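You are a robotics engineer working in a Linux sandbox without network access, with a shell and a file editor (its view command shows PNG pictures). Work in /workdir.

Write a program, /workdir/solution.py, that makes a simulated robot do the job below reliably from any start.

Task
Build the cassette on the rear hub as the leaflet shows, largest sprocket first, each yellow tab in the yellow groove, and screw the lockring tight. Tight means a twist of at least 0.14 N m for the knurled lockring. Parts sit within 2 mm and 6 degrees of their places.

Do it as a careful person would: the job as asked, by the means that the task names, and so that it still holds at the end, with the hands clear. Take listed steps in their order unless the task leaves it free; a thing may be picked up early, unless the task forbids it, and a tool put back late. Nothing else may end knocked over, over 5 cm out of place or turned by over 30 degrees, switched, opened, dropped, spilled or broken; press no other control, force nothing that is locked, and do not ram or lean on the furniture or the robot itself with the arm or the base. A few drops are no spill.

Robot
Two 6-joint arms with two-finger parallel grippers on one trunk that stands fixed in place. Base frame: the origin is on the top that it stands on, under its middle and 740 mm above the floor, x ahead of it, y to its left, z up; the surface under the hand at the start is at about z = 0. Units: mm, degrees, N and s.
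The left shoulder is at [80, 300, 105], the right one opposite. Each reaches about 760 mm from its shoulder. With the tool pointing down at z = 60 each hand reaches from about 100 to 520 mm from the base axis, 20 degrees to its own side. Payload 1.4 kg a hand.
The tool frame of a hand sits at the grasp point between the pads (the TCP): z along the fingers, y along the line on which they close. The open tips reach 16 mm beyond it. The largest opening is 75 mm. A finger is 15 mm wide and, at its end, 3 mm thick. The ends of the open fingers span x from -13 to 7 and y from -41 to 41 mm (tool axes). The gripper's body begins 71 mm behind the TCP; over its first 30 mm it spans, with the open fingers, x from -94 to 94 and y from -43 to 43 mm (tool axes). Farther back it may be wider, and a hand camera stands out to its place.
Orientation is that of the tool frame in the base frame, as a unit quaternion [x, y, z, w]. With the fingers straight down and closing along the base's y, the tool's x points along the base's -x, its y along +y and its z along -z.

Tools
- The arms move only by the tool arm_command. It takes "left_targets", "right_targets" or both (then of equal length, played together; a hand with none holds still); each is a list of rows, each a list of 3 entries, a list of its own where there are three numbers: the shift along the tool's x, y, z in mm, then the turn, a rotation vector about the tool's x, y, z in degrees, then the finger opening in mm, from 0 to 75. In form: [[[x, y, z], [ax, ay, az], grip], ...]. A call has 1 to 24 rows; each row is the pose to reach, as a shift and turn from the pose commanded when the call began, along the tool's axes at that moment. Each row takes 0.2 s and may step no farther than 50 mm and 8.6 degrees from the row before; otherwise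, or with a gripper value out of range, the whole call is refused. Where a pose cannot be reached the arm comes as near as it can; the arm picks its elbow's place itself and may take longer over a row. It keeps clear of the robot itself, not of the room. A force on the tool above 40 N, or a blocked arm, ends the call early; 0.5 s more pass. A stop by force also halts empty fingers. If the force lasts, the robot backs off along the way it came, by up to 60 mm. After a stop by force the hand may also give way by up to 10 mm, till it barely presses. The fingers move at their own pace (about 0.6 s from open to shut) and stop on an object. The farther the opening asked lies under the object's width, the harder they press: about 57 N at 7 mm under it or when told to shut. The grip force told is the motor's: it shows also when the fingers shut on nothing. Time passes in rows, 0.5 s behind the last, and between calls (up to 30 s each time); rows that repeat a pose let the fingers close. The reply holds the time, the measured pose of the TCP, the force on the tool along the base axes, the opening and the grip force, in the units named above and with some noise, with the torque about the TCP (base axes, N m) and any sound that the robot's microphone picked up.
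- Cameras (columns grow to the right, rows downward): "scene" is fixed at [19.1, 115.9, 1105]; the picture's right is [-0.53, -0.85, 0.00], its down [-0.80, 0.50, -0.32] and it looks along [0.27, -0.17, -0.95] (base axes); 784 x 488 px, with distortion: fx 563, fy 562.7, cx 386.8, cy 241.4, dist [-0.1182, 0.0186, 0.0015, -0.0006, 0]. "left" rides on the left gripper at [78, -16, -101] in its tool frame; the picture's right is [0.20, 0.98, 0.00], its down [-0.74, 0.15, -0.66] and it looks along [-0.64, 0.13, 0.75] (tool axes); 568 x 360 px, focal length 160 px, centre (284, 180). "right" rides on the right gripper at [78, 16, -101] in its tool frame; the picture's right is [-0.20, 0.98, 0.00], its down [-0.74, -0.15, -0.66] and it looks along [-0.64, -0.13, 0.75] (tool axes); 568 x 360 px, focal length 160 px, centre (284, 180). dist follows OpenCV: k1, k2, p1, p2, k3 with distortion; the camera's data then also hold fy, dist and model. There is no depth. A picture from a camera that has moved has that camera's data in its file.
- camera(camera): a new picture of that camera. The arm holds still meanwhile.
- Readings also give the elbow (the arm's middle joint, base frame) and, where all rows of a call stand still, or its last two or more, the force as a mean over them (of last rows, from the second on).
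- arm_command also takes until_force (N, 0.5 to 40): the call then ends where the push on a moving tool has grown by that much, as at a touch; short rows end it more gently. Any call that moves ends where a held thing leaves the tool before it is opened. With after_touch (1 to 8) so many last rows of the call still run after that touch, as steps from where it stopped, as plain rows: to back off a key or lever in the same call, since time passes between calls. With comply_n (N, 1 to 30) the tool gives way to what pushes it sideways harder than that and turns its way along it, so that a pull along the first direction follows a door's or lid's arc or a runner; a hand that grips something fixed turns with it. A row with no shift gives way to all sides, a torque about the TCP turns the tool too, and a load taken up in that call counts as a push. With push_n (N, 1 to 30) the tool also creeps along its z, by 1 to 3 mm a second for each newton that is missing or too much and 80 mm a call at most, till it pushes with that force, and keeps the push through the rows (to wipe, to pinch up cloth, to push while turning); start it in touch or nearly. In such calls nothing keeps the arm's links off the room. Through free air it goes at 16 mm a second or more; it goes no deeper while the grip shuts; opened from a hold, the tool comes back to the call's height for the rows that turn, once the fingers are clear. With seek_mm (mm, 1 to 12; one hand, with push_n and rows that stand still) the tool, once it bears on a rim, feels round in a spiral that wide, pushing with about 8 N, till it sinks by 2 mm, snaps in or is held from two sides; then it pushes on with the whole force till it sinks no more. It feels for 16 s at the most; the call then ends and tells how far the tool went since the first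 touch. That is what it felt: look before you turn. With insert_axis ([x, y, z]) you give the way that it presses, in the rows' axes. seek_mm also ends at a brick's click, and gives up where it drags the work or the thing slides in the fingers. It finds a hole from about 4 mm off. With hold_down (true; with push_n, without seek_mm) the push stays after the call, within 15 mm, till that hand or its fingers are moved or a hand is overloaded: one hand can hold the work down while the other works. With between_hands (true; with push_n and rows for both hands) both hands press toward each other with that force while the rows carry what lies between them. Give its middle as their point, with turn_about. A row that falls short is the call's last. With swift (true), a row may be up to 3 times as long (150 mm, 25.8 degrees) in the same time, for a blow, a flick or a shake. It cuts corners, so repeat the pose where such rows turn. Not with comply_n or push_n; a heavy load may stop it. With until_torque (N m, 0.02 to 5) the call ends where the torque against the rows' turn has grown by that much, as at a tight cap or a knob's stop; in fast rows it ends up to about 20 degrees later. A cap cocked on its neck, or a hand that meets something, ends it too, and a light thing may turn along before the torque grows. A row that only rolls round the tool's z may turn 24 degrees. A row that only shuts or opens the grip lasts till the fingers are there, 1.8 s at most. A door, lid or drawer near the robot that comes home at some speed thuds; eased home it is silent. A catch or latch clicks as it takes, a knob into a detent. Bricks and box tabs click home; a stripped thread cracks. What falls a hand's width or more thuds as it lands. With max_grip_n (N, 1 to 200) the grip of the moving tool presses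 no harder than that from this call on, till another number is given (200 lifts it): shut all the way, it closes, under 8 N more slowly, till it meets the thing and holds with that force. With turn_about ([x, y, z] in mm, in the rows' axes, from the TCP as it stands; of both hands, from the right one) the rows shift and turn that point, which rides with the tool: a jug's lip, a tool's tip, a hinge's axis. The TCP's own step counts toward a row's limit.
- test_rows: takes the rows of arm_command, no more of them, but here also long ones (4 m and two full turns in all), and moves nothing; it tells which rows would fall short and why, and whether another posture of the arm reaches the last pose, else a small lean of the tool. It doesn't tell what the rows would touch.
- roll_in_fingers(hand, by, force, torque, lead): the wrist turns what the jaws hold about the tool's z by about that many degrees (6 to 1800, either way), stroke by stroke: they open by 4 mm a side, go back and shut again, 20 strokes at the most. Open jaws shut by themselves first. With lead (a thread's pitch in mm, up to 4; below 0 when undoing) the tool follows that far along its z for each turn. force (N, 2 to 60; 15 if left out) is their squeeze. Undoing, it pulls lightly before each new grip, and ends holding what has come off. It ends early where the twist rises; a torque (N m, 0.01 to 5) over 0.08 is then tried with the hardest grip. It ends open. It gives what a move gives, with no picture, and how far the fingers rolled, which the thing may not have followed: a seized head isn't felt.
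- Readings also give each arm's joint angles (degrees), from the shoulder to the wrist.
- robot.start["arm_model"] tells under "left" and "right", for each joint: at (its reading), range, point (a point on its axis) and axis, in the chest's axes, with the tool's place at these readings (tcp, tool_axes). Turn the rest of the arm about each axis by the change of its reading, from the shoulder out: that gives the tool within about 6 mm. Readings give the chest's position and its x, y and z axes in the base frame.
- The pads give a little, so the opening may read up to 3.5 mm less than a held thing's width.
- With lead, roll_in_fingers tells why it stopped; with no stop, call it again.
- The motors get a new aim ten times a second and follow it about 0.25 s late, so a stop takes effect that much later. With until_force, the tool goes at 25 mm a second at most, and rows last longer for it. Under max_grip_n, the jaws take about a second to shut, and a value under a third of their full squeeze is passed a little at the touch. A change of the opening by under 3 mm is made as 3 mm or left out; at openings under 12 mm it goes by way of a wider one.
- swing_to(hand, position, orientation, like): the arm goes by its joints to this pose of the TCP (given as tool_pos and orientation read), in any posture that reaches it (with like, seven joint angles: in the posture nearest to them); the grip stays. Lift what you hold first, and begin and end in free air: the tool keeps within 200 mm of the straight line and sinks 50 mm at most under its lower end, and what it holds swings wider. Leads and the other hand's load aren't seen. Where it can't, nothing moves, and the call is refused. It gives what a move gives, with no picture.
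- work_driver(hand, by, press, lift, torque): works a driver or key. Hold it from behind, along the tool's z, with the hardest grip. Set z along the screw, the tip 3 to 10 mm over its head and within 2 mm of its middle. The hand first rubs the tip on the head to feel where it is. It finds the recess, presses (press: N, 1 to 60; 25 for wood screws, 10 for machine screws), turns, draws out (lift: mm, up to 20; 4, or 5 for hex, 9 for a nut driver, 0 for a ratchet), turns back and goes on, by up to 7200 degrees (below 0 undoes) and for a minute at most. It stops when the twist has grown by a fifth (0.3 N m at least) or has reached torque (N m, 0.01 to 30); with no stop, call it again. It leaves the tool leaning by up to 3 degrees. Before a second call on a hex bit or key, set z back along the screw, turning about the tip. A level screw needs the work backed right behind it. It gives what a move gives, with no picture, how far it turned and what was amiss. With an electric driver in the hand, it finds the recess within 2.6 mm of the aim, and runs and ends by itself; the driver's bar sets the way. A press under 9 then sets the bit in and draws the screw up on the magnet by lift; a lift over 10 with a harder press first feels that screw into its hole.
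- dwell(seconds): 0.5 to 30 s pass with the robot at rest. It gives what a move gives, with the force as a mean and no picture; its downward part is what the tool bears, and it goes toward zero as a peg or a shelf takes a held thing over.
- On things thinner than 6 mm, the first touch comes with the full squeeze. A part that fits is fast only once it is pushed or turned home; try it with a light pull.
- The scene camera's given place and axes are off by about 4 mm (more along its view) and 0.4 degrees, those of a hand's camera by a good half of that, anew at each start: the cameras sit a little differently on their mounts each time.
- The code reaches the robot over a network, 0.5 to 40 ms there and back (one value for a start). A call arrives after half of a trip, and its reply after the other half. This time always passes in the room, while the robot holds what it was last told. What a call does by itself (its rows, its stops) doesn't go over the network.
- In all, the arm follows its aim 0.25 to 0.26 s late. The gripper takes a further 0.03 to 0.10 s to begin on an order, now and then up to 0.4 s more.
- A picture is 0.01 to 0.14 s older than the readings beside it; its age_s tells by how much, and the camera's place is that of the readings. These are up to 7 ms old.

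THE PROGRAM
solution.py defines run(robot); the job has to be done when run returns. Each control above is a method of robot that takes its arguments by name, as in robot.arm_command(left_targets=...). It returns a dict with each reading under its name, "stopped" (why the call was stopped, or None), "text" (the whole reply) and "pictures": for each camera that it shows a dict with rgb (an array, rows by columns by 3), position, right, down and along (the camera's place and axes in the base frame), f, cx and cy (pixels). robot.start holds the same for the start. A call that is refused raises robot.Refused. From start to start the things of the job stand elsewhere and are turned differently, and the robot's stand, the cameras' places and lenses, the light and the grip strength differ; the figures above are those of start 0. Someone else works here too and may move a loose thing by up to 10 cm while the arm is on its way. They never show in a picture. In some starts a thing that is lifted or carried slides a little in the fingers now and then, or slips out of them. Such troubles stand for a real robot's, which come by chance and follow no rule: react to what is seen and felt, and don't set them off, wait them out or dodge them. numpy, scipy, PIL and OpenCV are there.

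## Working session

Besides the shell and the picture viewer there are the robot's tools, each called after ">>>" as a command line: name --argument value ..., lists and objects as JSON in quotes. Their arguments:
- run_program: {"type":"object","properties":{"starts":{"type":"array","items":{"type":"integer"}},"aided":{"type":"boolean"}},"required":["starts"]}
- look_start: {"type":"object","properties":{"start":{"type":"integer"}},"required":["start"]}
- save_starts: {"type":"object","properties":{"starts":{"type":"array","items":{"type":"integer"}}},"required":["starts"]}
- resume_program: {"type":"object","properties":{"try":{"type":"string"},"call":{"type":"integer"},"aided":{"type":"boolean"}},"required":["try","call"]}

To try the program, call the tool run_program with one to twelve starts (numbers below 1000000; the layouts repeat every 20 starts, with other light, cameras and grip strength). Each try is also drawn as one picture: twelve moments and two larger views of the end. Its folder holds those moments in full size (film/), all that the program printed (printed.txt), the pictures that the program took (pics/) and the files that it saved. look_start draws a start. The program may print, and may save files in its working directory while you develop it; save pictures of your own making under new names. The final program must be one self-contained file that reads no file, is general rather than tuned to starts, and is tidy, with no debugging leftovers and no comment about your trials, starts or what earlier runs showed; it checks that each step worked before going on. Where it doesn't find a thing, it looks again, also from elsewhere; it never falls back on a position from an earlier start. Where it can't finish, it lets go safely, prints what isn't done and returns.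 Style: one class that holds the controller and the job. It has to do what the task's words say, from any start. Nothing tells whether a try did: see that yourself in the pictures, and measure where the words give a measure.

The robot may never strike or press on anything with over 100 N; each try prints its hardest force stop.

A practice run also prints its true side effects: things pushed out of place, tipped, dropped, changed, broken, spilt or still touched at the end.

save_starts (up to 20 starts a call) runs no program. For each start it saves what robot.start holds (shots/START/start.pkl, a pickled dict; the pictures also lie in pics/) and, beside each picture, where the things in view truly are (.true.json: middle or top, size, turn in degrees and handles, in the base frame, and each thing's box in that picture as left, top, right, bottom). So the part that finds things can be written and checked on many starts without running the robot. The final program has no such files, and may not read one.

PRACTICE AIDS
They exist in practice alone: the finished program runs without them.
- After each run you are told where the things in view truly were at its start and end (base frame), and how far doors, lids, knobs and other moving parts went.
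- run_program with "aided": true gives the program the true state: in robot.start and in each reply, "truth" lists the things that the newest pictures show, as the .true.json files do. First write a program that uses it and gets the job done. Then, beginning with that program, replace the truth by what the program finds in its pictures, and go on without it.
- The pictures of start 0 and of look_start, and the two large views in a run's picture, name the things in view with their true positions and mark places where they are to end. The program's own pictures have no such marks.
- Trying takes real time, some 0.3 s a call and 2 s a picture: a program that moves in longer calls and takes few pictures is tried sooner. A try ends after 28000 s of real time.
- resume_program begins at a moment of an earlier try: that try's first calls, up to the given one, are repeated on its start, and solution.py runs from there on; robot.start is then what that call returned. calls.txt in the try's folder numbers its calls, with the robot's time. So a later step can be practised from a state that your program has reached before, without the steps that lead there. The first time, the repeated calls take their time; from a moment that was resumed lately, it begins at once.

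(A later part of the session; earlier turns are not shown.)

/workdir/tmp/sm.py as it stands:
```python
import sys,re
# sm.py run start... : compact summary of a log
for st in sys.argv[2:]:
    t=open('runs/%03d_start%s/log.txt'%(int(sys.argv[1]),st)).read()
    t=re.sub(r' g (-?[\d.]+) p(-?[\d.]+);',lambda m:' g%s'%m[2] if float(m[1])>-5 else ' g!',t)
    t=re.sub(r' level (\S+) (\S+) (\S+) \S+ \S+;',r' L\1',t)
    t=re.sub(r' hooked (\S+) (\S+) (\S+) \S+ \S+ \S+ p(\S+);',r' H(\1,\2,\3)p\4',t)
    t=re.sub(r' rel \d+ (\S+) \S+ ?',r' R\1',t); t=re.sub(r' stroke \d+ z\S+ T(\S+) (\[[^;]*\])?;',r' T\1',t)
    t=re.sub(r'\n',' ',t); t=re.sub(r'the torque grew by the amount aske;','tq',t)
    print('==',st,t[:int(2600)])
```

```bash
cd /workdir && python tmp/sm.py 55 0 2 5 1 9
```

```text
== 0 #29 28 l32,20; g1.9 DROP far1 326.5 -147.3 152.7;28-tooth sprocket: dropped  R0.14TRUE [([335.0, -143.0, 126.0], -84.0, 68)] want 106.0  other 0.13 13.0 3.9 -2.7 -0.0 32.9 -1.1; R0.17TRUE [([335.0, -143.0, 126.0], -84.0, 68)] want 106.0  other 0.24 9.8 8.8 -3.9 -22.2 26.9 1.1; R0.26TRUE [([335.0, -143.0, 126.0], -84.0, 68)] want 106.0  other 0.00 -1.4 -1.1 -30.2 1.5 0.7 -2.0; askew 0.49 15.7 15.7 -13.2 -55.8 40.2 -18.2 t68 hub 342.2 -136.4 140.8 [([335.0, -143.0, 126.0], -84.0, 68)];#66 28 salvage l slope 25 home 424.8 178.2 take 0.2 -0.7 -0.7 true [('335.0 -143.0 126.0', -84.0, 68)]; spotted 23 426.4 178.0 16.9 y-88 t0 [('426.0 187.0 17.0', -87.0, 0)];#92 28 l34,20; g1.8 DROP far0 348.0 -134.3 149.8;28-tooth sprocket: dropped  R0.21TRUE [([353.0, -126.0, 138.0], -91.0, 33)] want 106.0  other 0.62 -2.6 -4.3 -0.7 27.3 -17.3 -5.3; R0.18TRUE [([353.0, -126.0, 138.0], -91.0, 33)] want 106.0  other 0.61 -3.3 -4.5 -0.5 27.7 -17.0 -5.3; R0.11TRUE [([353.0, -126.0, 138.0], -91.0, 33)] want 106.0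  other 0.50 -3.0 -5.7 -3.5 24.1 -18.0 -6.9; askew 0.73 -2.6 -4.2 -0.9 27.4 -17.2 -5.3 t32 hub 342.7 -138.2 140.7 [([353.0, -126.0, 138.0], -91.0, 33)];#127 28 salvage r slope 25 home 424.8 178.2 take 0.5 0.7 -0.5 true [('353.0 -126.0 138.0', -91.0, 33)]; spotted 39 424.0 176.0 16.9 y256 t0 [('423.0 184.0 17.0', -102.0, 0)];#153 28 l34,20; g1.8 DROP far0 340.4 -140.3 151.8;28-tooth sprocket: dropped  R0.26TRUE [([349.0, -135.0, 138.0], -90.0, 33)] want 106.0  other 0.58 0.9 6.3 -1.2 -32.4 5.3 -1.6; R0.36TRUE [([349.0, -135.0, 138.0], -90.0, 33)] want 106.0  other 0.79 -0.4 6.5 -0.7 -31.5 4.8 -1.4; R0.25TRUE [([349.0, -135.0, 138.0], -90.0, 33)] want 106.0  other 0.50 1.6 4.0 -4.4 -31.8 5.5 -1.5; askew 0.72 -0.3 6.6 -0.7 -31.9 5.2 -1.4 t32 hub 343.1 -137.5 140.7 [([349.0, -135.0, 138.0], -90.0, 33)];#186 28 salvage l slope 25 home 424.8 178.2 take 0.5 -0.8 -0.4 true [('349.0 -135.0 138.0', -90.0, 33)];28-tooth sprocket: it was not found Traceback (most recent call last):   File "solution.py", line 1363, in logged     try: yield          ^^^^^   File "solution.py", line 1392, in run     c.fit(p)     ~~~~~^^^   File "solution.py", line 1217, in fit     if self.advance(part):        ~~~~~~~~~~~~^^^^^^   File "solution.py", line 1197, in advance     self.find(part)     ~~~~~~~~~^^^^^^   File "solution.py", line 802, in find     self.scan([part])     ~~~~~~~~~^^^^^^^^   File "solution.py", line 789, in scan     self.survey(parts, self.hub.M[:2, 3] + steps, 80)     ~~~~~~~~~~~^^^^^^^^^^^^^^^^^^^^^^^^^^^^^^^^^^^^^^   File "solution.py", line 777, in survey     self.spot(*self.pee
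== 2 #40 26 r14,-20; g1.9 DROP far1 344.4 28.1 153.3;26-tooth sprocket: dropped  R0.22TRUE [([359.0, 39.0, 126.0], -171.0, 69)] want 106.0  other 0.00 -0.4 -4.1 -24.6 2.2 0.9 -3.0; R0.20TRUE [([359.0, 39.0, 126.0], -171.0, 69)] want 106.0  other 0.21 -2.8 -4.1 0.4 14.0 -1.6 12.7; R0.30TRUE [([359.0, 39.0, 126.0], -171.0, 69)] want 106.0  other 0.46 -3.7 -2.4 -2.0 4.2 -8.3 12.6; askew 0.55 -11.4 -19.5 -14.5 71.4 3.4 -46.0 t69 hub 346.1 15.8 140.8 [([359.0, 39.0, 126.0], -171.0, 69)];#78 26 salvage r slope 25 home 421.4 -305.3 take 0.6 0.1 -0.8 true [('359.0 39.0 126.0', -171.0, 69)];26-tooth sprocket: it was not found 26-tooth sprocket: it was not found 26-tooth sprocket: it was not found Traceback (most recent call last):   File "solution.py", line 1363, in logged     try: yield          ^^^^^   File "solution.py", line 1392, in run     c.fit(p)     ~~~~~^^^   File "solution.py", line 1217, in fit     if self.advance(part):        ~~~~~~~~~~~~^^^^^^   File "solution.py", line 1197, in advance     self.find(part)     ~~~~~~~~~^^^^^^   File "solution.py", line 802, in find     self.scan([part])     ~~~~~~~~~^^^^^^^^   File "solution.py", line 789, in scan     self.survey(parts, self.hub.M[:2, 3] + steps, 80)     ~~~~~~~~~~~^^^^^^^^^^^^^^^^^^^^^^^^^^^^^^^^^^^^^^   File "solution.py", line 777, in survey     self.spot(*self.peer(x, y, height), [self.hub] if self.hub.M is None else wanted + self.parts)                ~~~~~~~~~^^^^^^^^^^^^^^   File "solution.py", line 769, in peer     self.jaws(arm, 75)     ~~~~~~~~~^^^^^^^^^   File "solution.py", line 538, in jaws     self.command(arm, [arm.aim] * (6 if opening < arm.width else 4), max_grip_n=force)     ~~~~~~~~~~~~^^^^^^^^^^^^^^^^^^^^^^^^^^^^^^^^^^^^^^^^^^^^^^^^^^^^^^^^^^^^^^^^^^^^^^   File "solution.py", line 1294, in command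     q=arm.motors; r=super().command(arm,aims,**o); s.moves.append((s.robot.n,arm.side,q,np.array(aims),arm.motors,arm.width,s.robot.last[arm.side+'_ft_force'],np.array(s.robot.last[arm.side+'_wrist_torque']))); return r                     ~~~~~~~~~~~~~~~^^^^^^^^^^^^^^   File "solution.py", line 448, in command     reply = self.robot.arm_command(**{arm.side + '_targets': [[row[:3], row[3:], arm.grip] for row in rows]}, **options)   File "solution.py", line 1273, in g     if s.n>CAP_CALLS: raise RuntimeError('too many calls')                       ^^^^^^^^^^^^^^^^^^^^^^^^^^^^^^^^^^^^ RuntimeError: too many calls 
== 5 #36 28 l24,20; g2.3 L-0.5 H(-0.5,-0.1,0.6)p1.7 R0.84 #75 sp r14,40; g2.5 H(-0.2,-0.0,-7.8)p2.5 R0.97 #103 22 r14,-60; g2.2 DROP far0 347.6 -89.9 149.5;22-tooth sprocket: dropped  R0.22TRUE [([353.0, -84.0, 138.0], -90.0, 33)] want 110.3  other 0.51 -3.1 5.0 -1.3 -27.7 -16.9 4.0; R0.26TRUE [([353.0, -84.0, 138.0], -90.0, 33)] want 110.3  other 0.62 -2.7 4.5 -1.8 -25.4 -15.8 4.0; bare R0.32TRUE [([353.0, -84.0, 138.0], -90.0, 33)] want 110.3  askew 0.65 -3.6 5.6 -1.3 -28.1 -16.7 4.0 t33 hub 343.9 -85.8 140.9 [([353.0, -84.0, 138.0], -90.0, 33)];#142 22 salvage l slope 25 home 425.4 228.6 take 0.5 -0.7 -0.5 true [('353.0 -84.0 138.0', -90.0, 33)]; spotted 41 423.1 229.5 16.9 y-83 t0 [('423.0 237.0 17.0', -82.0, 0)];#167 22 l24,20; g1.0 g1.6 DROP far0 350.4 -87.8 150.9;22-tooth sprocket: dropped  R0.33TRUE [([350.0, -73.0, 138.0], -90.0, 32)] want 110.3  other 0.65 -0.6 -6.2 -2.5 -10.0 -28.4 1.9; R0.27TRUE [([350.0, -73.0, 138.0], -90.0, 32)] want 110.3  other 0.71 -5.5 2.5 0.8 -10.7 -30.0 3.5; R0.20TRUE [([350.0, -73.0, 138.0], -90.0, 32)] want 110.3  other 0.36 -2.1 -1.3 -5.3 -11.3 -21.4 0.7; askew 0.76 -0.7 -6.7 -1.7 -10.9 -29.1 2.5 t31 hub 343.5 -86.0 140.9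 [([350.0, -73.0, 138.0], -90.0, 32)];#218 22 salvage l slope 25 home 425.4 228.6 take 0.7 -0.4 -0.5 true [('350.0 -73.0 138.0', -90.0, 32)]; spotted 61 428.9 226.4 16.9 y-50 t0 [('428.0 234.0 17.0', -49.0, 0)];#246 22 l24,20; g1.1 g1.4 DROP far0 347.5 -91.0 147.4;22-tooth sprocket: dropped  R0.25TRUE [([347.0, -76.0, 138.0], -89.0, 34)] want 110.3  other 0.49 2.5 -2.3 -1.5 -28.5 -16.9 5.2; R0.17TRUE [([347.0, -76.0, 138.0], -89.0, 34)] want 110.3  other 0.60 -2.9 4.9 -0.0 -28.1 -17.7 6.2; bare R0.28TRUE [([347.0, -76.0, 138.0], -89.0, 34)] want 110.3  askew 0.65 1.3 -2.0 -2.3 -28.8 -16.1 5.6 t33 hub 343.3 -84.6 140.8 [([347.0, -76.0, 138.0], -89.0, 34)];#290 22 salvage r slope 25 home 425.4 228.6 take 0.9 -0.1 -0.4 true [('347.0 -76.0 138.0', -89.0, 34)]; spotted 81 429.6 229.1 16.9 y-46 t0 [('431.0 236.0 17.0', -44.0, 0)];#316 22 l24,20; g1.4Traceback (most recent call last):   File "solution.py", line 1363, in logged     try: yield          ^^^^^   File "solution.py", line 1392, in run     c.fit(p)     ~~~~~^^^   File "solution.py", line 1217, in fit     if self.advance(part):        ~~~~~~~~~~~~^^^^^^   File "solution.py", line 1208, in advance     (self.set_on if part.kind == 'lockring' else self.mount)(plan)     ~~~~~~~~~~~~~~~~~~~~~~~~~~~~~~~~~~~~~~~~~~~~~~~~~~~~~~~~^^^^^^   File "solution.py", line 1374, in mount     s.bring(plan); t=R.choice([0,0,8]); far=R.random()<s.far; a=R.uniform(0,6.28);
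== 1 #40 26 r14,-20; g2.226-tooth sprocket: it has slid in the fingers  spotted 17 428.8 -350.1 16.9 y256 t0 [('428.0 -348.0 17.0', -104.0, 0)];#67 26 r14,100; g2.1 L-1.0 L-7.8 H(-7.8,-2.6,4.0)p2.1 L-0.9 L-7.5 H(-7.5,-3.4,3.7)p1.9 L-1.1 L-1.5 H(-1.5,-0.6,2.6)p1.8 L-1.1 L-1.6 H(-1.6,-0.9,2.3)p1.726-tooth sprocket: its teeth did not mesh  spotted 36 428.5 -350.2 16.9 y256 t0 [('427.0 -348.0 17.0', -104.0, 0)];#149 26 r14,60; g1.8 L-0.7 L-0.7 H(-0.7,-0.4,2.1)p1.9 R0.98 #193 sp r14,40; g2.6 H(-0.6,0.2,-6.0)p4.1 R0.98 #226 20 l16,20; g1.9 DROP far0 350.9 -36.6 148.9;20-tooth sprocket: dropped  R0.27TRUE [([349.0, -35.0, 139.0], -84.0, 28)] want 110.3  other 0.82 1.9 6.5 -0.4 -26.4 3.9 3.9; R0.32TRUE [([349.0, -35.0, 139.0], -84.0, 28)] want 110.3  other 0.80 1.0 6.8 0.7 -25.2 3.5 4.0; bare R0.23TRUE [([349.0, -35.0, 139.0], -84.0, 28)] want 110.3  askew 0.78 1.8 7.0 0.1 -26.7 4.1 3.9 t27 hub 351.7 -30.0 141.0 [([349.0, -35.0, 139.0], -84.0, 28)];#263 20 salvage l slope 35 home 285.9 300.3 take 0.1 -0.9 -0.4 true [('349.0 -35.0 139.0', -84.0, 28)]; spotted 70 290.5 301.3 16.9 y-7 t0 [('291.0 302.0 17.0', -7.0, 0)];#289 20 l16,20; g1.6 DROP far0 349.3 -26.9 146.0;20-tooth sprocket: dropped  R0.34TRUE [([349.0, -25.0, 138.0], -90.0, 34)] want 110.3  other 0.77 1.2 -5.2 -1.6 31.3 4.8 1.8; bare R0.27TRUE [([349.0, -25.0, 138.0], -90.0, 34)] want 110.3  R0.35TRUE [([349.0, -25.0, 138.0], -90.0, 34)] want 110.3  other 0.67 1.3 -6.0 -1.5 31.5 4.9 1.5; askew 0.74 1.3 -5.4 -1.2 32.4 6.1 1.6 t33 hub 351.1 -30.2 141.0 [([349.0, -25.0, 138.0], -90.0, 34)];#328 20 salvage r slope 25 home 285.9 300.3 take -0.0 0.8 -0.5 true [('349.0 -25.0 138.0', -90.0, 34)];Traceback (most recent call last):   File "solution.py", line 1363, in logged     try: yield          ^^^^^   File "solution.py", line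 1392, in run     c.fit(p)     ~~~~~^^^   File "solution.py", line 1217, in fit     if self.advance(part):        ~~~~~~~~~~~~^^^^^^   File "solution.py", line 1202, in advance     self.salvage(part)     ~~~~~~~~~~~~^^^^^^   File "solution.py", line 977, in salvage     self.look(arm, self.hub)     ~~~~~~~~~^^^^^^^^^^^^^^^   File "solution.py", line 626, in look     view = make_view(self.robot.camera(camera=arm.side)['pictures'][arm.side])                      ~~~~~~~~~~~~~~~~~^^^^^^^^^^^^^^^^^   File "solution.py", line 1273, in g     if s.n>CAP_CALLS: raise RuntimeError('too many calls')                       ^^^^^^^^^^^^^^^^^^^^^^^^^^^^^^^^^^^^ RuntimeError: too many calls 
== 9 #44 28 l18,20; g2.0 L-0.5 L-7.8 H(-7.8,-1.3,3.6)p1.6 L-0.4 H(-0.4,-0.6,1.0)p1.6 R0.90 #98 sp l16,-40; g2.2 H(-0.2,0.2,-9.5)p2.1 R0.99 #126 24 l16,20; g1.5 DROP far1 366.6 -11.1 151.3;24-tooth sprocket: dropped  bare R0.29TRUE [([414.0, 40.0, 19.0], -74.0, 10)] want 110.3  bare R0.13TRUE [([414.0, 40.0, 19.0], -74.0, 10)] want 110.3  bare R0.26TRUE [([414.0, 40.0, 19.0], -74.0, 10)] want 110.3  askew 0.39 -1.5 -0.5 3.7 0.4 -11.7 -11.4 t12 hub 351.6 -31.2 140.9 [([414.0, 40.0, 19.0], -74.0, 10)]; spotted 40 417.1 37.2 19.5 y-75 t10 [('414.0 40.0 19.0', -74.0, 10)];#165 24 l24,60; g-0.5 g-0.4 g-0.524-tooth sprocket: the grip was not good #234 24 l16,20; g! g-0.8 g-0.924-tooth sprocket: the grip was not good #303 24 l22,-20; g1.1 g1.2Traceback (most recent call last):   File "solution.py", line 1363, in logged     try: yield          ^^^^^   File "solution.py", line 1392, in run     c.fit(p)     ~~~~~^^^   File "solution.py", line 1217, in fit     if self.advance(part):        ~~~~~~~~~~~~^^^^^^   File "solution.py", line 1206, in advance     self.pick(plan)     ~~~~~~~~~^^^^^^   File "solution.py",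 line 903, in pick     self.go(arm, part.M @ pose(z=height) @ plan.grip, step=step)     ~~~~~~~^^^^^^^^^^^^^^^^^^^^^^^^^^^^^^^^^^^^^^^^^^^^^^^^^^^^^   File "solution.py", line 503, in go     return self.follow(arm, poses, **options)            ~~~~~~~~~~~^^^^^^^^^^^^^^^^^^^^^^^   File "solution.py", line 496, in follow     return self.play(arm, path[1:], **options)            ~~~~~~~~~^^^^^^^^^^^^^^^^^^^^^^^^^^   File "solution.py", line 479, in play     if not self.command(arm, aims[k:k + 24], **options):            ~~~~~~~~~~~~^^^^^^^^^^^^^^^^^^^^^^^^^^^^^^^^   File "solution.py", line 1294, in command     q=arm.motors; r=super().command(arm,aims,**o); s.moves.append((s.robot.n,arm.side,q,np.array(aims),arm.motors,arm.width,s.robot.last[arm.side+'_ft_force'],np.array(s.robot.last[arm.side+'_wrist_torque']))); return r                     ~~~~~~~~~~~~~~~^^^^^^^^^^^^^^   File "solution.py", line 448, in command     reply = self.robot.arm_command(**{arm.side + '_targets': [[row[:3], row[3:], arm.grip] for row in rows]}, **options)   File "solution.py", line 1273, in g     if s.n>CAP_CALLS: raise RuntimeError('too many calls')                       ^^^^^^^^^^^^^^^^^^^^^^^^^^^^^^^^^^^^ RuntimeError: too many calls 
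```

```bash
cd /workdir && python tmp/sm.py 55 4 6 7 18 13
```

```text
== 4 #40 24 l14,20; g1.5 L-0.4 H(-0.4,-0.6,0.8)p1.4 R0.92 #73 sp l14,-40; g2.2 H(-0.6,-0.2,-6.8)p2.8 R0.99 #99 18 r14,-20; g1.6 DROP far0 288.7 -30.6 149.2;18-tooth sprocket: dropped  R0.21TRUE [([298.0, -29.0, 141.0], -97.0, 7)] want 110.3  other 0.72 1.6 -1.0 0.4 4.0 5.0 -6.3; R0.21TRUE [([298.0, -29.0, 141.0], -97.0, 7)] want 110.3  other 0.59 1.5 -1.1 2.3 4.5 4.7 -5.9; R0.19TRUE [([298.0, -29.0, 141.0], -97.0, 7)] want 110.3  other 0.78 1.5 -0.9 0.2 5.1 4.4 -6.5; askew 0.80 1.4 -0.7 -0.0 5.2 5.0 -6.4 t7 hub 289.9 -31.5 140.9 [([298.0, -29.0, 141.0], -97.0, 7)];18-tooth sprocket: no grip reaches it  R0.21TRUE [([298.0, -29.0, 141.0], -97.0, 7)] want 110.3  other 0.74 1.6 -0.9 0.1 3.7 4.7 -6.3; R0.25TRUE [([298.0, -29.0, 141.0], -97.0, 7)] want 110.3  other 0.57 2.0 -0.9 1.9 4.7 5.7 -6.3; R0.17TRUE [([298.0, -29.0, 141.0], -97.0, 7)] want 110.3  other 0.79 1.2 -0.6 -0.3 4.5 4.8 -6.2; R0.19TRUE [([298.0, -29.0, 141.0], -96.0, 8)] want 110.3  other 0.54 1.8 -1.3 0.7 5.0 5.3 -6.2; R0.21TRUE [([298.0, -29.0, 141.0], -96.0, 8)] want 110.3  other 0.75 1.5 -1.0 -0.1 4.4 5.3 -6.0; R0.22TRUE [([298.0, -29.0, 141.0], -96.0, 8)] want 110.3  other 0.58 1.9 -1.0 2.1 5.4 6.4 -5.9; R0.22TRUE [([298.0, -29.0, 141.0], -96.0, 8)] want 110.3  other 0.83 1.2 -0.6 -0.7 4.6 5.1 -6.0; R0.19TRUE [([298.0, -29.0, 141.0], -97.0, 8)] want 110.3  other 0.56 1.9 -1.4 0.8 4.7 5.4 -6.8; R0.21TRUE [([298.0, -29.0, 141.0], -97.0, 8)] want 110.3  other 0.72 1.4 -1.1 -0.3 4.3 5.1 -6.7; STOP 181 the force on the tool changed by a; resync -0.1 0.3 0.2 -0.1 -0.4 -0.2; R0.19TRUE [([298.0, -29.0, 141.0], -97.0, 9)] want 110.3  other 0.51 1.6 -1.6 0.2 5.3 5.7 -7.1; R0.21TRUE [([298.0, -29.0, 141.0], -97.0, 9)] want 110.3  other 0.76 1.4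 -1.2 -0.1 4.9 5.5 -6.8; R0.22TRUE [([298.0, -29.0, 141.0], -97.0, 9)] want 110.3  other 0.61 2.0 -1.8 1.9 5.3 5.5 -6.5; R0.18TRUE [([298.0, -29.0, 141.0], -97.0, 9)] want 110.3  other 0.81 1.3 -0.6 -0.7 5.3 5.3 -6.8; STOP 201 the force on the tool changed by a; resync -0.1 0.5 -0.0 -0.2 -0.2 0.3; R0.19TRUE [([298.0, -29.0, 141.0], -97.0, 9)] want 110.3  other 0.53 1.7 -1.8 0.1 5.3 5.6 -6.8; R0.22TRUE [([298.0, -29.0, 141.0], -97.0, 9)] want 110.3  other 0.71 1.5 -1.2 -0.2 5.0 5.5 -6.6; STOP 211 the force on the tool changed by a; resync -0.1 0.2 0.3 -0.0 -0.2 -0.4; R0.20TRUE [([298.0, -29.0, 141.0], -97.0, 9)] want 110.3  other 0.55 1.3 -1.9 -0.2 5.3 5.8 -7.0; STOP 230 the force on the tool changed by a; resync -0.1 0.5 -0.1 0.1 -0.2 -0.3; R0.20TRUE [([298.0, -29.0, 141.0], -97.0, 8)] want 110.3  other 0.54 1.6 -1.6 0.2 4.8 5.8 -6.6; R0.21TRUE [([298.0, -29.0, 141.
== 6 #29 18 r14,-60; g1.5 DROP far0 348.5 -84.0 146.2;18-tooth sprocket: dropped  R0.37TRUE [([349.0, -84.0, 138.0], -94.0, 35)] want 106.0  other 0.85 1.9 4.5 -1.0 -32.4 4.0 -5.8; R0.34TRUE [([349.0, -84.0, 138.0], -94.0, 35)] want 106.0  other 0.98 0.6 5.7 0.1 -33.0 2.0 -4.2; R0.32TRUE [([349.0, -84.0, 138.0], -94.0, 35)] want 106.0  other 0.43 0.6 6.6 -2.9 -34.5 -4.7 -37.1; askew 0.83 -0.3 6.7 -0.1 -32.3 6.2 -5.3 t33 hub 348.5 -77.6 140.9 [([349.0, -84.0, 138.0], -94.0, 35)];18-tooth sprocket: no grip reaches it  R0.34TRUE [([349.0, -84.0, 138.0], -94.0, 35)] want 106.0  other 0.82 1.0 4.8 -2.4 -32.4 3.0 -6.8; R0.36TRUE [([349.0, -84.0, 138.0], -94.0, 35)] want 106.0  other 0.97 0.5 5.5 -0.3 -33.2 1.9 -4.3; R0.41TRUE [([349.0, -84.0, 138.0], -94.0, 35)] want 106.0  other 0.48 0.2 5.9 -1.9 -33.3 -4.2 -37.1; askew 0.83 0.5 5.5 -0.6 -33.0 6.9 -5.5 t34 hub 347.8 -77.4 140.9 [([349.0, -84.0, 138.0], -94.0, 35)];18-tooth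 sprocket: no grip reaches it  R0.34TRUE [([349.0, -84.0, 138.0], -94.0, 35)] want 106.0  other 0.77 1.1 5.2 -3.4 -31.5 2.4 -7.7; R0.35TRUE [([349.0, -84.0, 138.0], -94.0, 35)] want 106.0  other 0.96 0.5 5.4 -0.0 -33.4 2.0 -4.4; R0.45TRUE [([349.0, -84.0, 138.0], -94.0, 35)] want 106.0  other 0.49 0.4 7.2 -3.6 -34.3 -4.7 -37.0; askew 0.83 0.8 5.2 -0.2 -32.9 5.9 -5.2 t33 hub 347.4 -77.3 140.9 [([349.0, -84.0, 138.0], -94.0, 35)];18-tooth sprocket: no grip reaches it  R0.31TRUE [([349.0, -84.0, 138.0], -94.0, 35)] want 106.0  other 0.81 1.0 4.9 -1.6 -32.5 2.8 -6.8; R0.32TRUE [([349.0, -84.0, 138.0], -94.0, 35)] want 106.0  other 0.95 1.6 5.6 0.4 -29.2 14.5 -7.4; R0.37TRUE [([349.0, -84.0, 138.0], -94.0, 35)] want 106.0  other 0.42 9.7 -1.7 1.6 5.7 35.5 25.5; askew 0.82 0.9 5.3 -0.5 -32.2 6.0 -5.3 t33 hub 347.1 -77.1 140.9 [([349.0, -84.0, 138.0], -94.0, 35)];18-tooth sprocket: no grip reaches it  R0.31TRUE [([349.0, -84.0, 138.0], -94.0, 35)] want 106.0  other 0.83 0.8 4.9 -2.5 -32.2 4.0 -6.2; R0.31TRUE [([349.0, -84.0, 138.0], -94.0, 35)] want 106.0  other 0.96 0.5 5.5 -0.3 -33.2 2.6 -4.6; R0.44TRUE [([349.0, -84.0, 138.0], -94.0, 35)] want 106.0  other 0.39 -3.2 -0.5 2.2 -1.5 2.4 -3.7; askew 0.82 0.8 5.3 -0.6 -33.1 7.0 -5.5 t34 hub 346.9 -76.9 140.9 [([349.0, -84.0, 138.0], -94.0, 35)];18-tooth sprocket: no grip reaches it  R0.33TRUE [([349.0, -84.0, 138.0], -94.0, 35)] want 106.0  other 0.74 1.2 5.0 -2.2 -31.2 1.9 -8.2; R0.33TRUE [([349.0, -84.0, 138.0], -94.0, 35)] want 106.0  other 0.97 0.7 5.3 -0.5 -33.3 2.4 -4.4; R0.37TRUE [([349.0, -84.0, 138.0], -94.0, 35)] want 106.0  other 0.39 1.5 1.4 1.6 3.3 26.7 10.8; askew 0.83 1.0 5.2 -0.7 -32.8 6.3
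== 7 #29 22 r14,-60; g1.6 L1.2 L-0.1 H(-0.1,0.4,0.7)p1.5 R0.84 #69 sp r14,40; g3.1 DROP far0 345.9 -79.1 147.3;spacer: dropped  R0.63TRUE [([347.0, -79.0, 136.0], -94.0, 35)] want 108.2  other 0.84 2.8 -1.1 -4.1 1.0 6.9 -0.0; R-0.04TRUE [([347.0, -80.0, 137.0], -101.0, 29)] want 108.2  other 0.73 2.9 -0.8 -4.4 6.3 32.8 -1.9; R0.47TRUE [([347.0, -80.0, 137.0], -101.0, 29)] want 108.2  other 0.84 4.0 -1.3 -1.0 23.0 23.0 -0.0; R-0.05TRUE [([347.0, -80.0, 137.0], -101.0, 29)] want 108.2  other 0.77 3.0 -1.2 -4.2 7.0 29.9 -2.1; R-0.06TRUE [([347.0, -80.0, 137.0], -101.0, 29)] want 108.2  other 0.68 3.5 -1.1 -1.6 3.6 31.9 -1.1; askew 0.88 1.4 1.3 -3.6 9.6 26.3 -1.9 t28 hub 348.4 -79.5 140.9 [([347.0, -80.0, 137.0], -101.0, 29)];#114 sp r14,30; g1.8 H(-0.6,0.0,-4.3)p2.0 R0.98 #141 16 r18,30; g2.6 DROP far0 342.9 -83.9 147.0;16-tooth sprocket: dropped  R0.46TRUE [([346.0, -84.0, 138.0], -87.0, 30)] want 110.3  other 0.76 5.1 3.8 -0.5 -19.3 21.5 -1.7; R0.41TRUE [([346.0, -84.0, 138.0], -87.0, 30)] want 110.3  other 0.74 4.9 4.4 -0.5 -20.8 24.1 -1.7; bare R0.41TRUE [([346.0, -84.0, 138.0], -87.0, 30)] want 110.3  askew 0.82 4.9 4.1 -0.8 -19.5 23.0 -1.5 t30 hub 348.5 -80.2 140.9 [([346.0, -84.0, 138.0], -87.0, 30)];#184 16 r14,20; g2.8 L1.1 L-0.6 H(-0.4,0.2,-6.6)p3.0 R0.56  other 0.44 0.9 0.1 -29.1 0.2 -1.8 0.4;#225 sp r14,40; g3.2 DROP far0 353.4 -83.1 148.1;spacer: dropped  R0.02TRUE [([353.0, -83.0, 136.0], -108.0, 37)] want 112.5  other 0.40 -6.0 4.1 -7.1 -18.9 -23.0 0.7; R0.05TRUE [([353.0, -83.0, 136.0], -108.0, 37)] want 112.5  other 0.87 -4.3 2.0 -6.0 -23.1 -27.0 0.9; R-0.07TRUE [([353.0, -83.0, 136.0], -108.0, 37)] want 112.5  other 0.23 -5.4 0.8 5.7 -0.9 -15.8 -0.1; askew 0.68 -4.1 1.9 -5.9 -23.2 -26.8 4.8 t36 hub 349.3 -80.3 141.0 [([353.0, -83.0, 136.0], -108.0, 37)];#263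 sp r18,30; g2.3 H(-1.8,-0.0,-7.1)p2.7 R0.96 #292 14 r14,20; g2.2 DROP far0 355.3 -78.1 145.2;14-tooth sprocket: dropped  bare R0.26TRUE [([355.0, -79.0, 138.0], -92.0, 32)] want 114.6  bare R0.28TRUE [([355.0, -79.0, 138.0], -92.0, 32)] want 114.6  bare R0.30TRUE [([355.0, -79.0, 138.0], -92.0, 32)] want 114.6  askew 0.72 -5.0 -1.7 -0.8 11.0 -30.1 -5.5 t32 hub 349.1 -81.1 140.9 [([355.0, -79.0, 138.0], -92.0, 32)];#323 14 r38,30;Traceback (most recent call last):   File "solution.py", line 1363, in logged     try: yield          ^^^^^   File "solution.py", line 1392, in run     c.fit(p)     ~~~~~^^^   File "solution.py", line 1217, in fit     if self.advance(part):        ~~~~~~~~~~~~^^^^^^   File "solution.py", line 1206, in advance     self.pick(plan)     ~~~~~~~~~^^^^^^   File "solution.
== 18 #32 sp r14,70; g-0.1spacer: it was not where it had been seen  spotted 18 170.8 -20.6 15.2 y93 t13 [('165.0 -21.0 15.0', -83.0, 14)];#58 sp r14,40;spacer: it was not where it had been seen  spotted 24 169.2 -27.2 17.3 y90 t0 [('164.0 -27.0 14.0', -62.0, 15)];#86 sp r14,10; g2.3 DROP far0 309.0 -28.8 150.1;spacer: dropped  R-0.17TRUE [([305.0, -30.0, 136.0], -32.0, 39)] want 106.4  other 0.37 -5.8 -0.9 -5.1 4.0 -36.1 1.2; R-0.08TRUE [([305.0, -30.0, 136.0], -32.0, 39)] want 106.4  other 0.60 -6.1 -0.8 -4.7 2.1 -37.4 0.6; R-0.07TRUE [([305.0, -30.0, 136.0], -32.0, 39)] want 106.4  other 0.40 -5.5 -0.1 -5.7 3.9 -38.0 1.2; askew 0.65 -6.0 1.0 -3.3 3.9 -38.3 1.9 t39 hub 306.1 -26.0 140.8 [([305.0, -30.0, 136.0], -32.0, 39)];#121 sp l30,-60; g3.1 H(-0.2,0.1,-13.5)p3.5 R0.59  other 0.32 5.5 -4.4 -21.1 1.3 1.8 -0.0;#154 12 l14,-20; g0.0 DROP far0 312.0 -23.6 148.0;12-tooth sprocket: dropped  bare R0.56TRUE [([305.0, -28.0, 140.0], -83.0, 25)] want 109.8  bare R0.42TRUE [([305.0, -28.0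, 140.0], -83.0, 25)] want 109.8  bare R0.66TRUE [([305.0, -28.0, 140.0], -83.0, 25)] want 109.8  askew 0.78 -5.7 -2.1 1.3 9.3 -23.3 4.6 t25 hub 306.2 -26.2 140.7 [([305.0, -28.0, 140.0], -83.0, 25)];#185 12 l18,-60; g0.7 L1.2 L-0.4 H(0.3,0.5,-7.8)p0.5 bare R0.99  R0.97 #221 lo r14,-70; g-0.6 DROP far0 303.6 -24.2 155.9;lockring: dropped  R1.00TRUE [] want 149.8 #245 14 r14,30; g2.4 DROP far0 304.2 -27.7 157.4;14-tooth sprocket: dropped  R0.93  R0.88 DONE 
== 13 #28 28 r24,-60; g4.0 g3.7 g1.8 L0.1 H(0.1,-0.4,0.7)p1.5 R0.79 #91 sp r14,10; g2.3 H(0.1,-0.3,-4.9)p2.4 R1.00 #119 26 r14,-60; g1.4 L1.2 L-0.1 H(-0.1,0.0,1.3)p1.3 R0.74 #174 sp r10,-60; g-0.4 H(-0.4,0.1,-8.0)p-0.4 R1.00 #202 24 r14,-20; g1.7 L1.0 L-0.0 H(-0.0,0.0,0.6)p1.5 R0.83 #240 sp r10,-30; g2.5 H(0.0,-0.3,-4.7)p2.5 R1.00 DONE 
```

```bash
cd /workdir && cat tmp/tr.py tmp/s.py tmp/l.py tmp/st.py tmp/g7.py; python tmp/tr.py 55 0 'twenty eight' | tail -30
```

```text
import sys; sys.path.insert(0,'tmp')
from lib3 import *
# tr.py run start name : true pose history of a thing
L=loadlog(int(sys.argv[1]),sys.argv[2])['log']; last=None
for i,e in enumerate(L):
    T=e['truth']; T=T.get('things',[]) if isinstance(T,dict) else T
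    t=[(x['centre'],x['yaw'],x['tilt']) for x in T if x['name'].startswith(sys.argv[3])]
    if t and t!=last: print(i,e['n'],t); last=t
import sys; sys.path.insert(0,'tmp')
from lib3 import *
# s.py run start idx,idx|a:b|tagprefix [scale] [box] [cols]
L=loadlog(int(sys.argv[1]),sys.argv[2])['log']; A=sys.argv[3:]
ids=range(*map(int,A[0].split(':'))) if ':' in A[0] else [i for i,e in enumerate(L) if e['tag'].startswith(A[0])] if A[0][0].isalpha() else [int(i) for i in A[0].split(',')]
sc=float(A[1]) if len(A)>1 else 2; b=[int(x) for x in (A[2] if len(A)>2 else '170,50,400,240').split(',')]
ims=[]
for i in ids:
    if i>=len(L): break
    im=cv2.resize(L[i]['rgb'][b[1]:b[3],b[0]:b[2]],None,fx=sc,fy=sc,interpolation=cv2.INTER_CUBIC); im=(255*(im/255)**.75).astype(np.uint8); cv2.putText(im,'%d %s'%(i,L[i]['tag']),(3,14),0,.5,(255,0,255),1); ims.append(im)
mont(ims,int(A[3]) if len(A)>3 else 4)
import sys; sys.path.insert(0,'tmp')
from lib3 import *
# l.py run start a:b  -> moves and looks by call number
D=loadlog(int(sys.argv[1]),sys.argv[2]); a,b=map(int,sys.argv[3].split(':')); out=[]
for n,side,q0,aims,q,w,F,T in D['moves']:
    if a<=n<b: out.append((n,'%d %s rows%d q %s | aim-q %s w%.1f F %s'%(n,side[0],len(aims),flat(q),flat(aims[-1]-q),w,flat(F))))
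for i,e in enumerate(D['log']):
    if a<=e['n']<b: out.append((e['n'],'%d LOOK %d d %s | %s'%(e['n'],i,flat(gap(e['pose'],e['pose0'])),' '.join('%s %.2f/%.0f'%(k[:4],f['score'],f['surprise']) for k,f in e['fits']))))
for n,s in sorted(out): print(s)
import sys,time; sys.path.insert(0,'tmp')
from lib3 import *
def ck(run,start,n):
    class R: Refused=Exception; start=None
    c=resume(R(),run,str(n),start); c.allowed=lambda *p:True; c.log=[dict(tag='')]; return c
from st import *
import re
def state(run,st,i,L):
    c=ck(run,st,min(int(re.findall(r'ck_(\d+)',p)[0]) for p in glob.glob('runs/%03d_start%d/ck_*.pkl'%(run,st)))); e=L[i]; c.robot.truth=e['truth']; c.stack=[]
    for t,(n,M) in zip(c.things,e['things']): t.M=M
    for n,z in e['stack']:
        t=next(t for t in c.parts if t.name==n and t.M is not None and t.M[2,3]>90 and t not in c.stack and abs(t.M[2,3]-c.hub.M[2,3]-z)<1.5); t.seat=z; c.stack.append(t)
    a=c.arms[e['side']=='right']; a.q=e['q']; a.offset=e['offset']; v=logview(e); v.found=[1]
    return c,a,v
if __name__=='__main__':
  for st,name in ((105,'28'),(106,'18')):
    L=loadlog(54,st)['log']; ids=[i for i,e in enumerate(L) if e['tag']=='rel '+name+'-']
    for i in ids[:3]+ids[-4:-2]:
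        c,a,v=state(54,st,i,L); p=next(t for t in c.parts if t.name[:2]==name); p.M=None; p.last=c.hub.M; p.seat=(c.stack[-1].seat if c.stack else SHOULDER)+p.thick
        t=time.time(); print(st,i,a.side,end=''); c.spot_askew([v,v,v],p); print('t%.1f'%(time.time()-t),p in c.stack,p.M is not None and (flat(p.M[:3,3]),round(tilt_of(p.M))))
        if p.M is not None and p not in c.stack:
            t=time.time()
            try: q=c.plan_salvage(p); print('  plan',q.arm.side,q.slope,flat(q.home[:2,3]),'take',flat((p.M@q.grip)[:3,2]),'q',flat(solve(q.arm,p.M@q.grip,q.arm.rest)[0]),'put',flat(solve(q.arm,q.put,q.arm.rest)[0]),'t%.1f'%(time.time()-t))
            except Trouble as e: print(e,time.time()-t)
0 4 [([425.0, 185.0, 17.0], -82.0, 0)]
12 46 [([346.0, -131.0, 163.0], -90.0, 20)]
13 54 [([335.0, -143.0, 126.0], -84.0, 68)]
20 80 [([334.0, -143.0, 212.0], -85.0, 70)]
21 83 [([429.0, 188.0, 75.0], -89.0, 27)]
22 87 [([426.0, 187.0, 17.0], -87.0, 0)]
28 107 [([347.0, -127.0, 160.0], -90.0, 19)]
29 115 [([353.0, -126.0, 138.0], -91.0, 33)]
36 141 [([352.0, -128.0, 202.0], -91.0, 40)]
37 144 [([423.0, 185.0, 65.0], -99.0, 28)]
38 148 [([423.0, 184.0, 17.0], -102.0, 0)]
43 162 [([424.0, 184.0, 17.0], -102.0, 0)]
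44 166 [([345.0, -129.0, 161.0], -89.0, 19)]
45 174 [([349.0, -135.0, 138.0], -90.0, 33)]
50 194 [([349.0, -137.0, 140.0], -90.0, 19)]
51 197 [([350.0, -136.0, 138.0], -121.0, 34)]
52 200 [([350.0, -136.0, 138.0], -122.0, 34)]
```

```bash
cd /workdir && python tmp/tr.py 55 2 'twenty six' | tail -30; python tmp/tr.py 55 5 'rear hub' | tail -30
```

```text
0 4 [([428.0, -298.0, 17.0], -104.0, 0)]
14 55 [([429.0, -299.0, 17.0], -105.0, 0)]
15 59 [([347.0, 21.0, 164.0], -90.0, 20)]
16 68 [([359.0, 39.0, 126.0], -171.0, 69)]
21 85 [([393.0, 105.0, 19.0], 127.0, 171)]
```

```bash
cd /workdir && python tmp/s.py 55 0 46:58 1.6 150,20,420,260 4; python tmp/l.py 55 0 184:215
```

```text
184 LOOK 47 d -0.2 0.2 -5.4 0.1 -0.4 -0.4 | hub 0.33/0 26-t 0.62/1 lock 0.94/1 14-t 0.70/0
187 l rows22 q -33.0 -10.2 95.1 86.4 90.9 1.7 | aim-q 0.3 -0.2 0.2 -0.1 0.5 -0.1 w74.9 F -0.8 -0.9 -1.0
188 l rows24 q 6.6 -9.6 110.8 83.8 43.2 116.1 | aim-q 0.3 0.6 0.2 -0.4 -0.8 0.4 w15.6 F 0.1 0.5 1.0
189 l rows3 q 6.6 -9.6 110.8 83.9 43.1 116.0 | aim-q 0.3 0.6 0.2 -0.4 -0.8 0.5 w15.6 F 0.4 1.4 0.5
190 LOOK 48 d 0.2 1.8 3.1 0.1 -0.4 0.3 | 24-t 0.99/0 16-t 0.98/1 12-t 0.97/0 hub 1.00/0
191 l rows17 q 32.3 38.3 73.5 86.6 3.7 115.4 | aim-q 0.3 0.6 -0.3 -0.8 -0.4 0.6 w15.6 F -1.7 1.3 0.2
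192 LOOK 49 d -3.9 -5.5 -3.1 0.1 0.1 -0.8 | 28-t 0.39/16 22-t 0.87/1 hub 0.86/3 26-t 0.71/1 14-t 0.77/1
193 l rows16 q 31.7 45.0 75.9 90.1 3.9 112.1 | aim-q 0.0 -0.5 2.0 -4.9 0.7 4.5 w15.6 F -1.6 -0.8 0.5
194 LOOK 50 d 0.5 0.5 1.3 -0.0 -0.1 0.1 | 28-t 0.54/12 hub 0.82/4 22-t 0.86/0
195 l rows1 q 31.9 43.9 76.3 88.0 3.9 112.6 | aim-q 0.0 0.4 -0.1 -0.3 0.1 0.3 w15.6 F -1.4 0.2 0.2
196 l rows14 q 32.1 48.4 66.6 84.4 2.1 117.6 | aim-q 1.6 2.9 -1.3 0.4 2.6 -0.4 w15.2 F -1.5 7.6 4.1
197 LOOK 51 d 2.0 3.8 -0.5 -0.1 0.2 0.5 | 28-t 0.44/7 22-t 0.85/4 hub 0.83/4 26-t 0.66/0 14-t 0.72/2
198 l rows6 q 32.4 48.7 67.0 82.9 2.1 119.1 | aim-q 1.3 2.7 -1.6 1.9 2.6 -1.8 w0.0 F -0.7 5.4 2.3
199 l rows6 q 32.3 45.9 63.0 83.3 4.6 118.0 | aim-q 0.1 0.2 -1.3 2.4 0.5 -1.8 w0.0 F 1.2 0.1 0.1
200 LOOK 52 d -1.0 -0.1 -0.8 0.1 -0.0 -0.1 | hub 0.56/3 22-t 0.89/6 26-t 0.68/1 lock 0.68/1 14-t 0.77/1
201 l rows24 q -15.2 21.3 116.4 86.4 3.8 115.6 | aim-q -0.5 0.3 0.7 -0.3 -0.2 0.1 w0.0 F 0.3 0.2 0.3
202 l rows6 q -15.5 33.1 121.1 87.2 3.7 114.5 | aim-q -0.2 0.2 0.6 -1.0 -0.1 1.3 w0.0 F 0.0 0.0 -0.1
203 LOOK 53 d 0.0 0.0 0.0 -0.0 -0.0 -0.0 | 
204 l rows12 q -15.5 35.4 118.9 89.3 4.8 115.6 | aim-q -0.6 5.1 2.9 -4.4 0.2 1.5 w0.0 F 1.3 -2.2 5.7
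205 l rows4 q -15.5 35.5 118.9 89.7 4.9 115.9 | aim-q -0.6 5.0 3.0 -4.8 0.1 1.2 w74.9 F 1.0 -1.1 5.0
206 l rows15 q -21.1 2.9 117.3 87.1 8.1 113.9 | aim-q 0.5 -1.2 -0.1 -2.5 -0.6 3.4 w74.9 F -0.2 -1.6 -0.3
207 LOOK 54 d 0.1 -0.8 1.5 -0.0 -0.2 -0.1 | 24-t 0.85/0
208 l rows24 q -38.4 -16.9 97.4 84.4 61.6 50.4 | aim-q 0.3 -0.4 -0.7 0.0 0.6 -0.4 w74.9 F -0.2 0.8 -0.6
209 l rows17 q -32.9 -9.9 95.5 84.6 91.1 2.9 | aim-q 0.0 0.2 0.6 -0.2 0.3 0.0 w74.9 F 0.6 -0.3 -0.4
210 l rows4 q -33.0 -9.9 95.5 84.6 91.0 2.8 | aim-q 0.0 0.2 0.6 -0.2 0.3 0.1 w74.9 F -0.2 -0.3 0.1
211 l rows17 q 20.2 27.8 75.6 74.9 90.8 2.7 | aim-q 0.5 -1.2 0.5 -0.4 -0.1 0.0 w74.9 F 2.3 -1.0 0.4
212 LOOK 55 d 1.6 -6.1 0.8 -0.4 -1.3 1.9 | 16-t 0.99/1 20-t 0.91/0 24-t 0.92/1 12-t 0.92/0
213 l rows4 q 20.2 27.4 76.0 74.7 90.7 2.7 | aim-q 0.5 -0.7 0.2 -0.2 -0.0 0.0 w74.9 F 1.1 -0.7 0.8
214 l rows7 q 7.7 28.5 75.5 76.2 91.1 1.0 | aim-q -0.2 0.3 0.6 -0.4 0.3 -0.3 w74.9 F -0.7 0.0 -0.8
```

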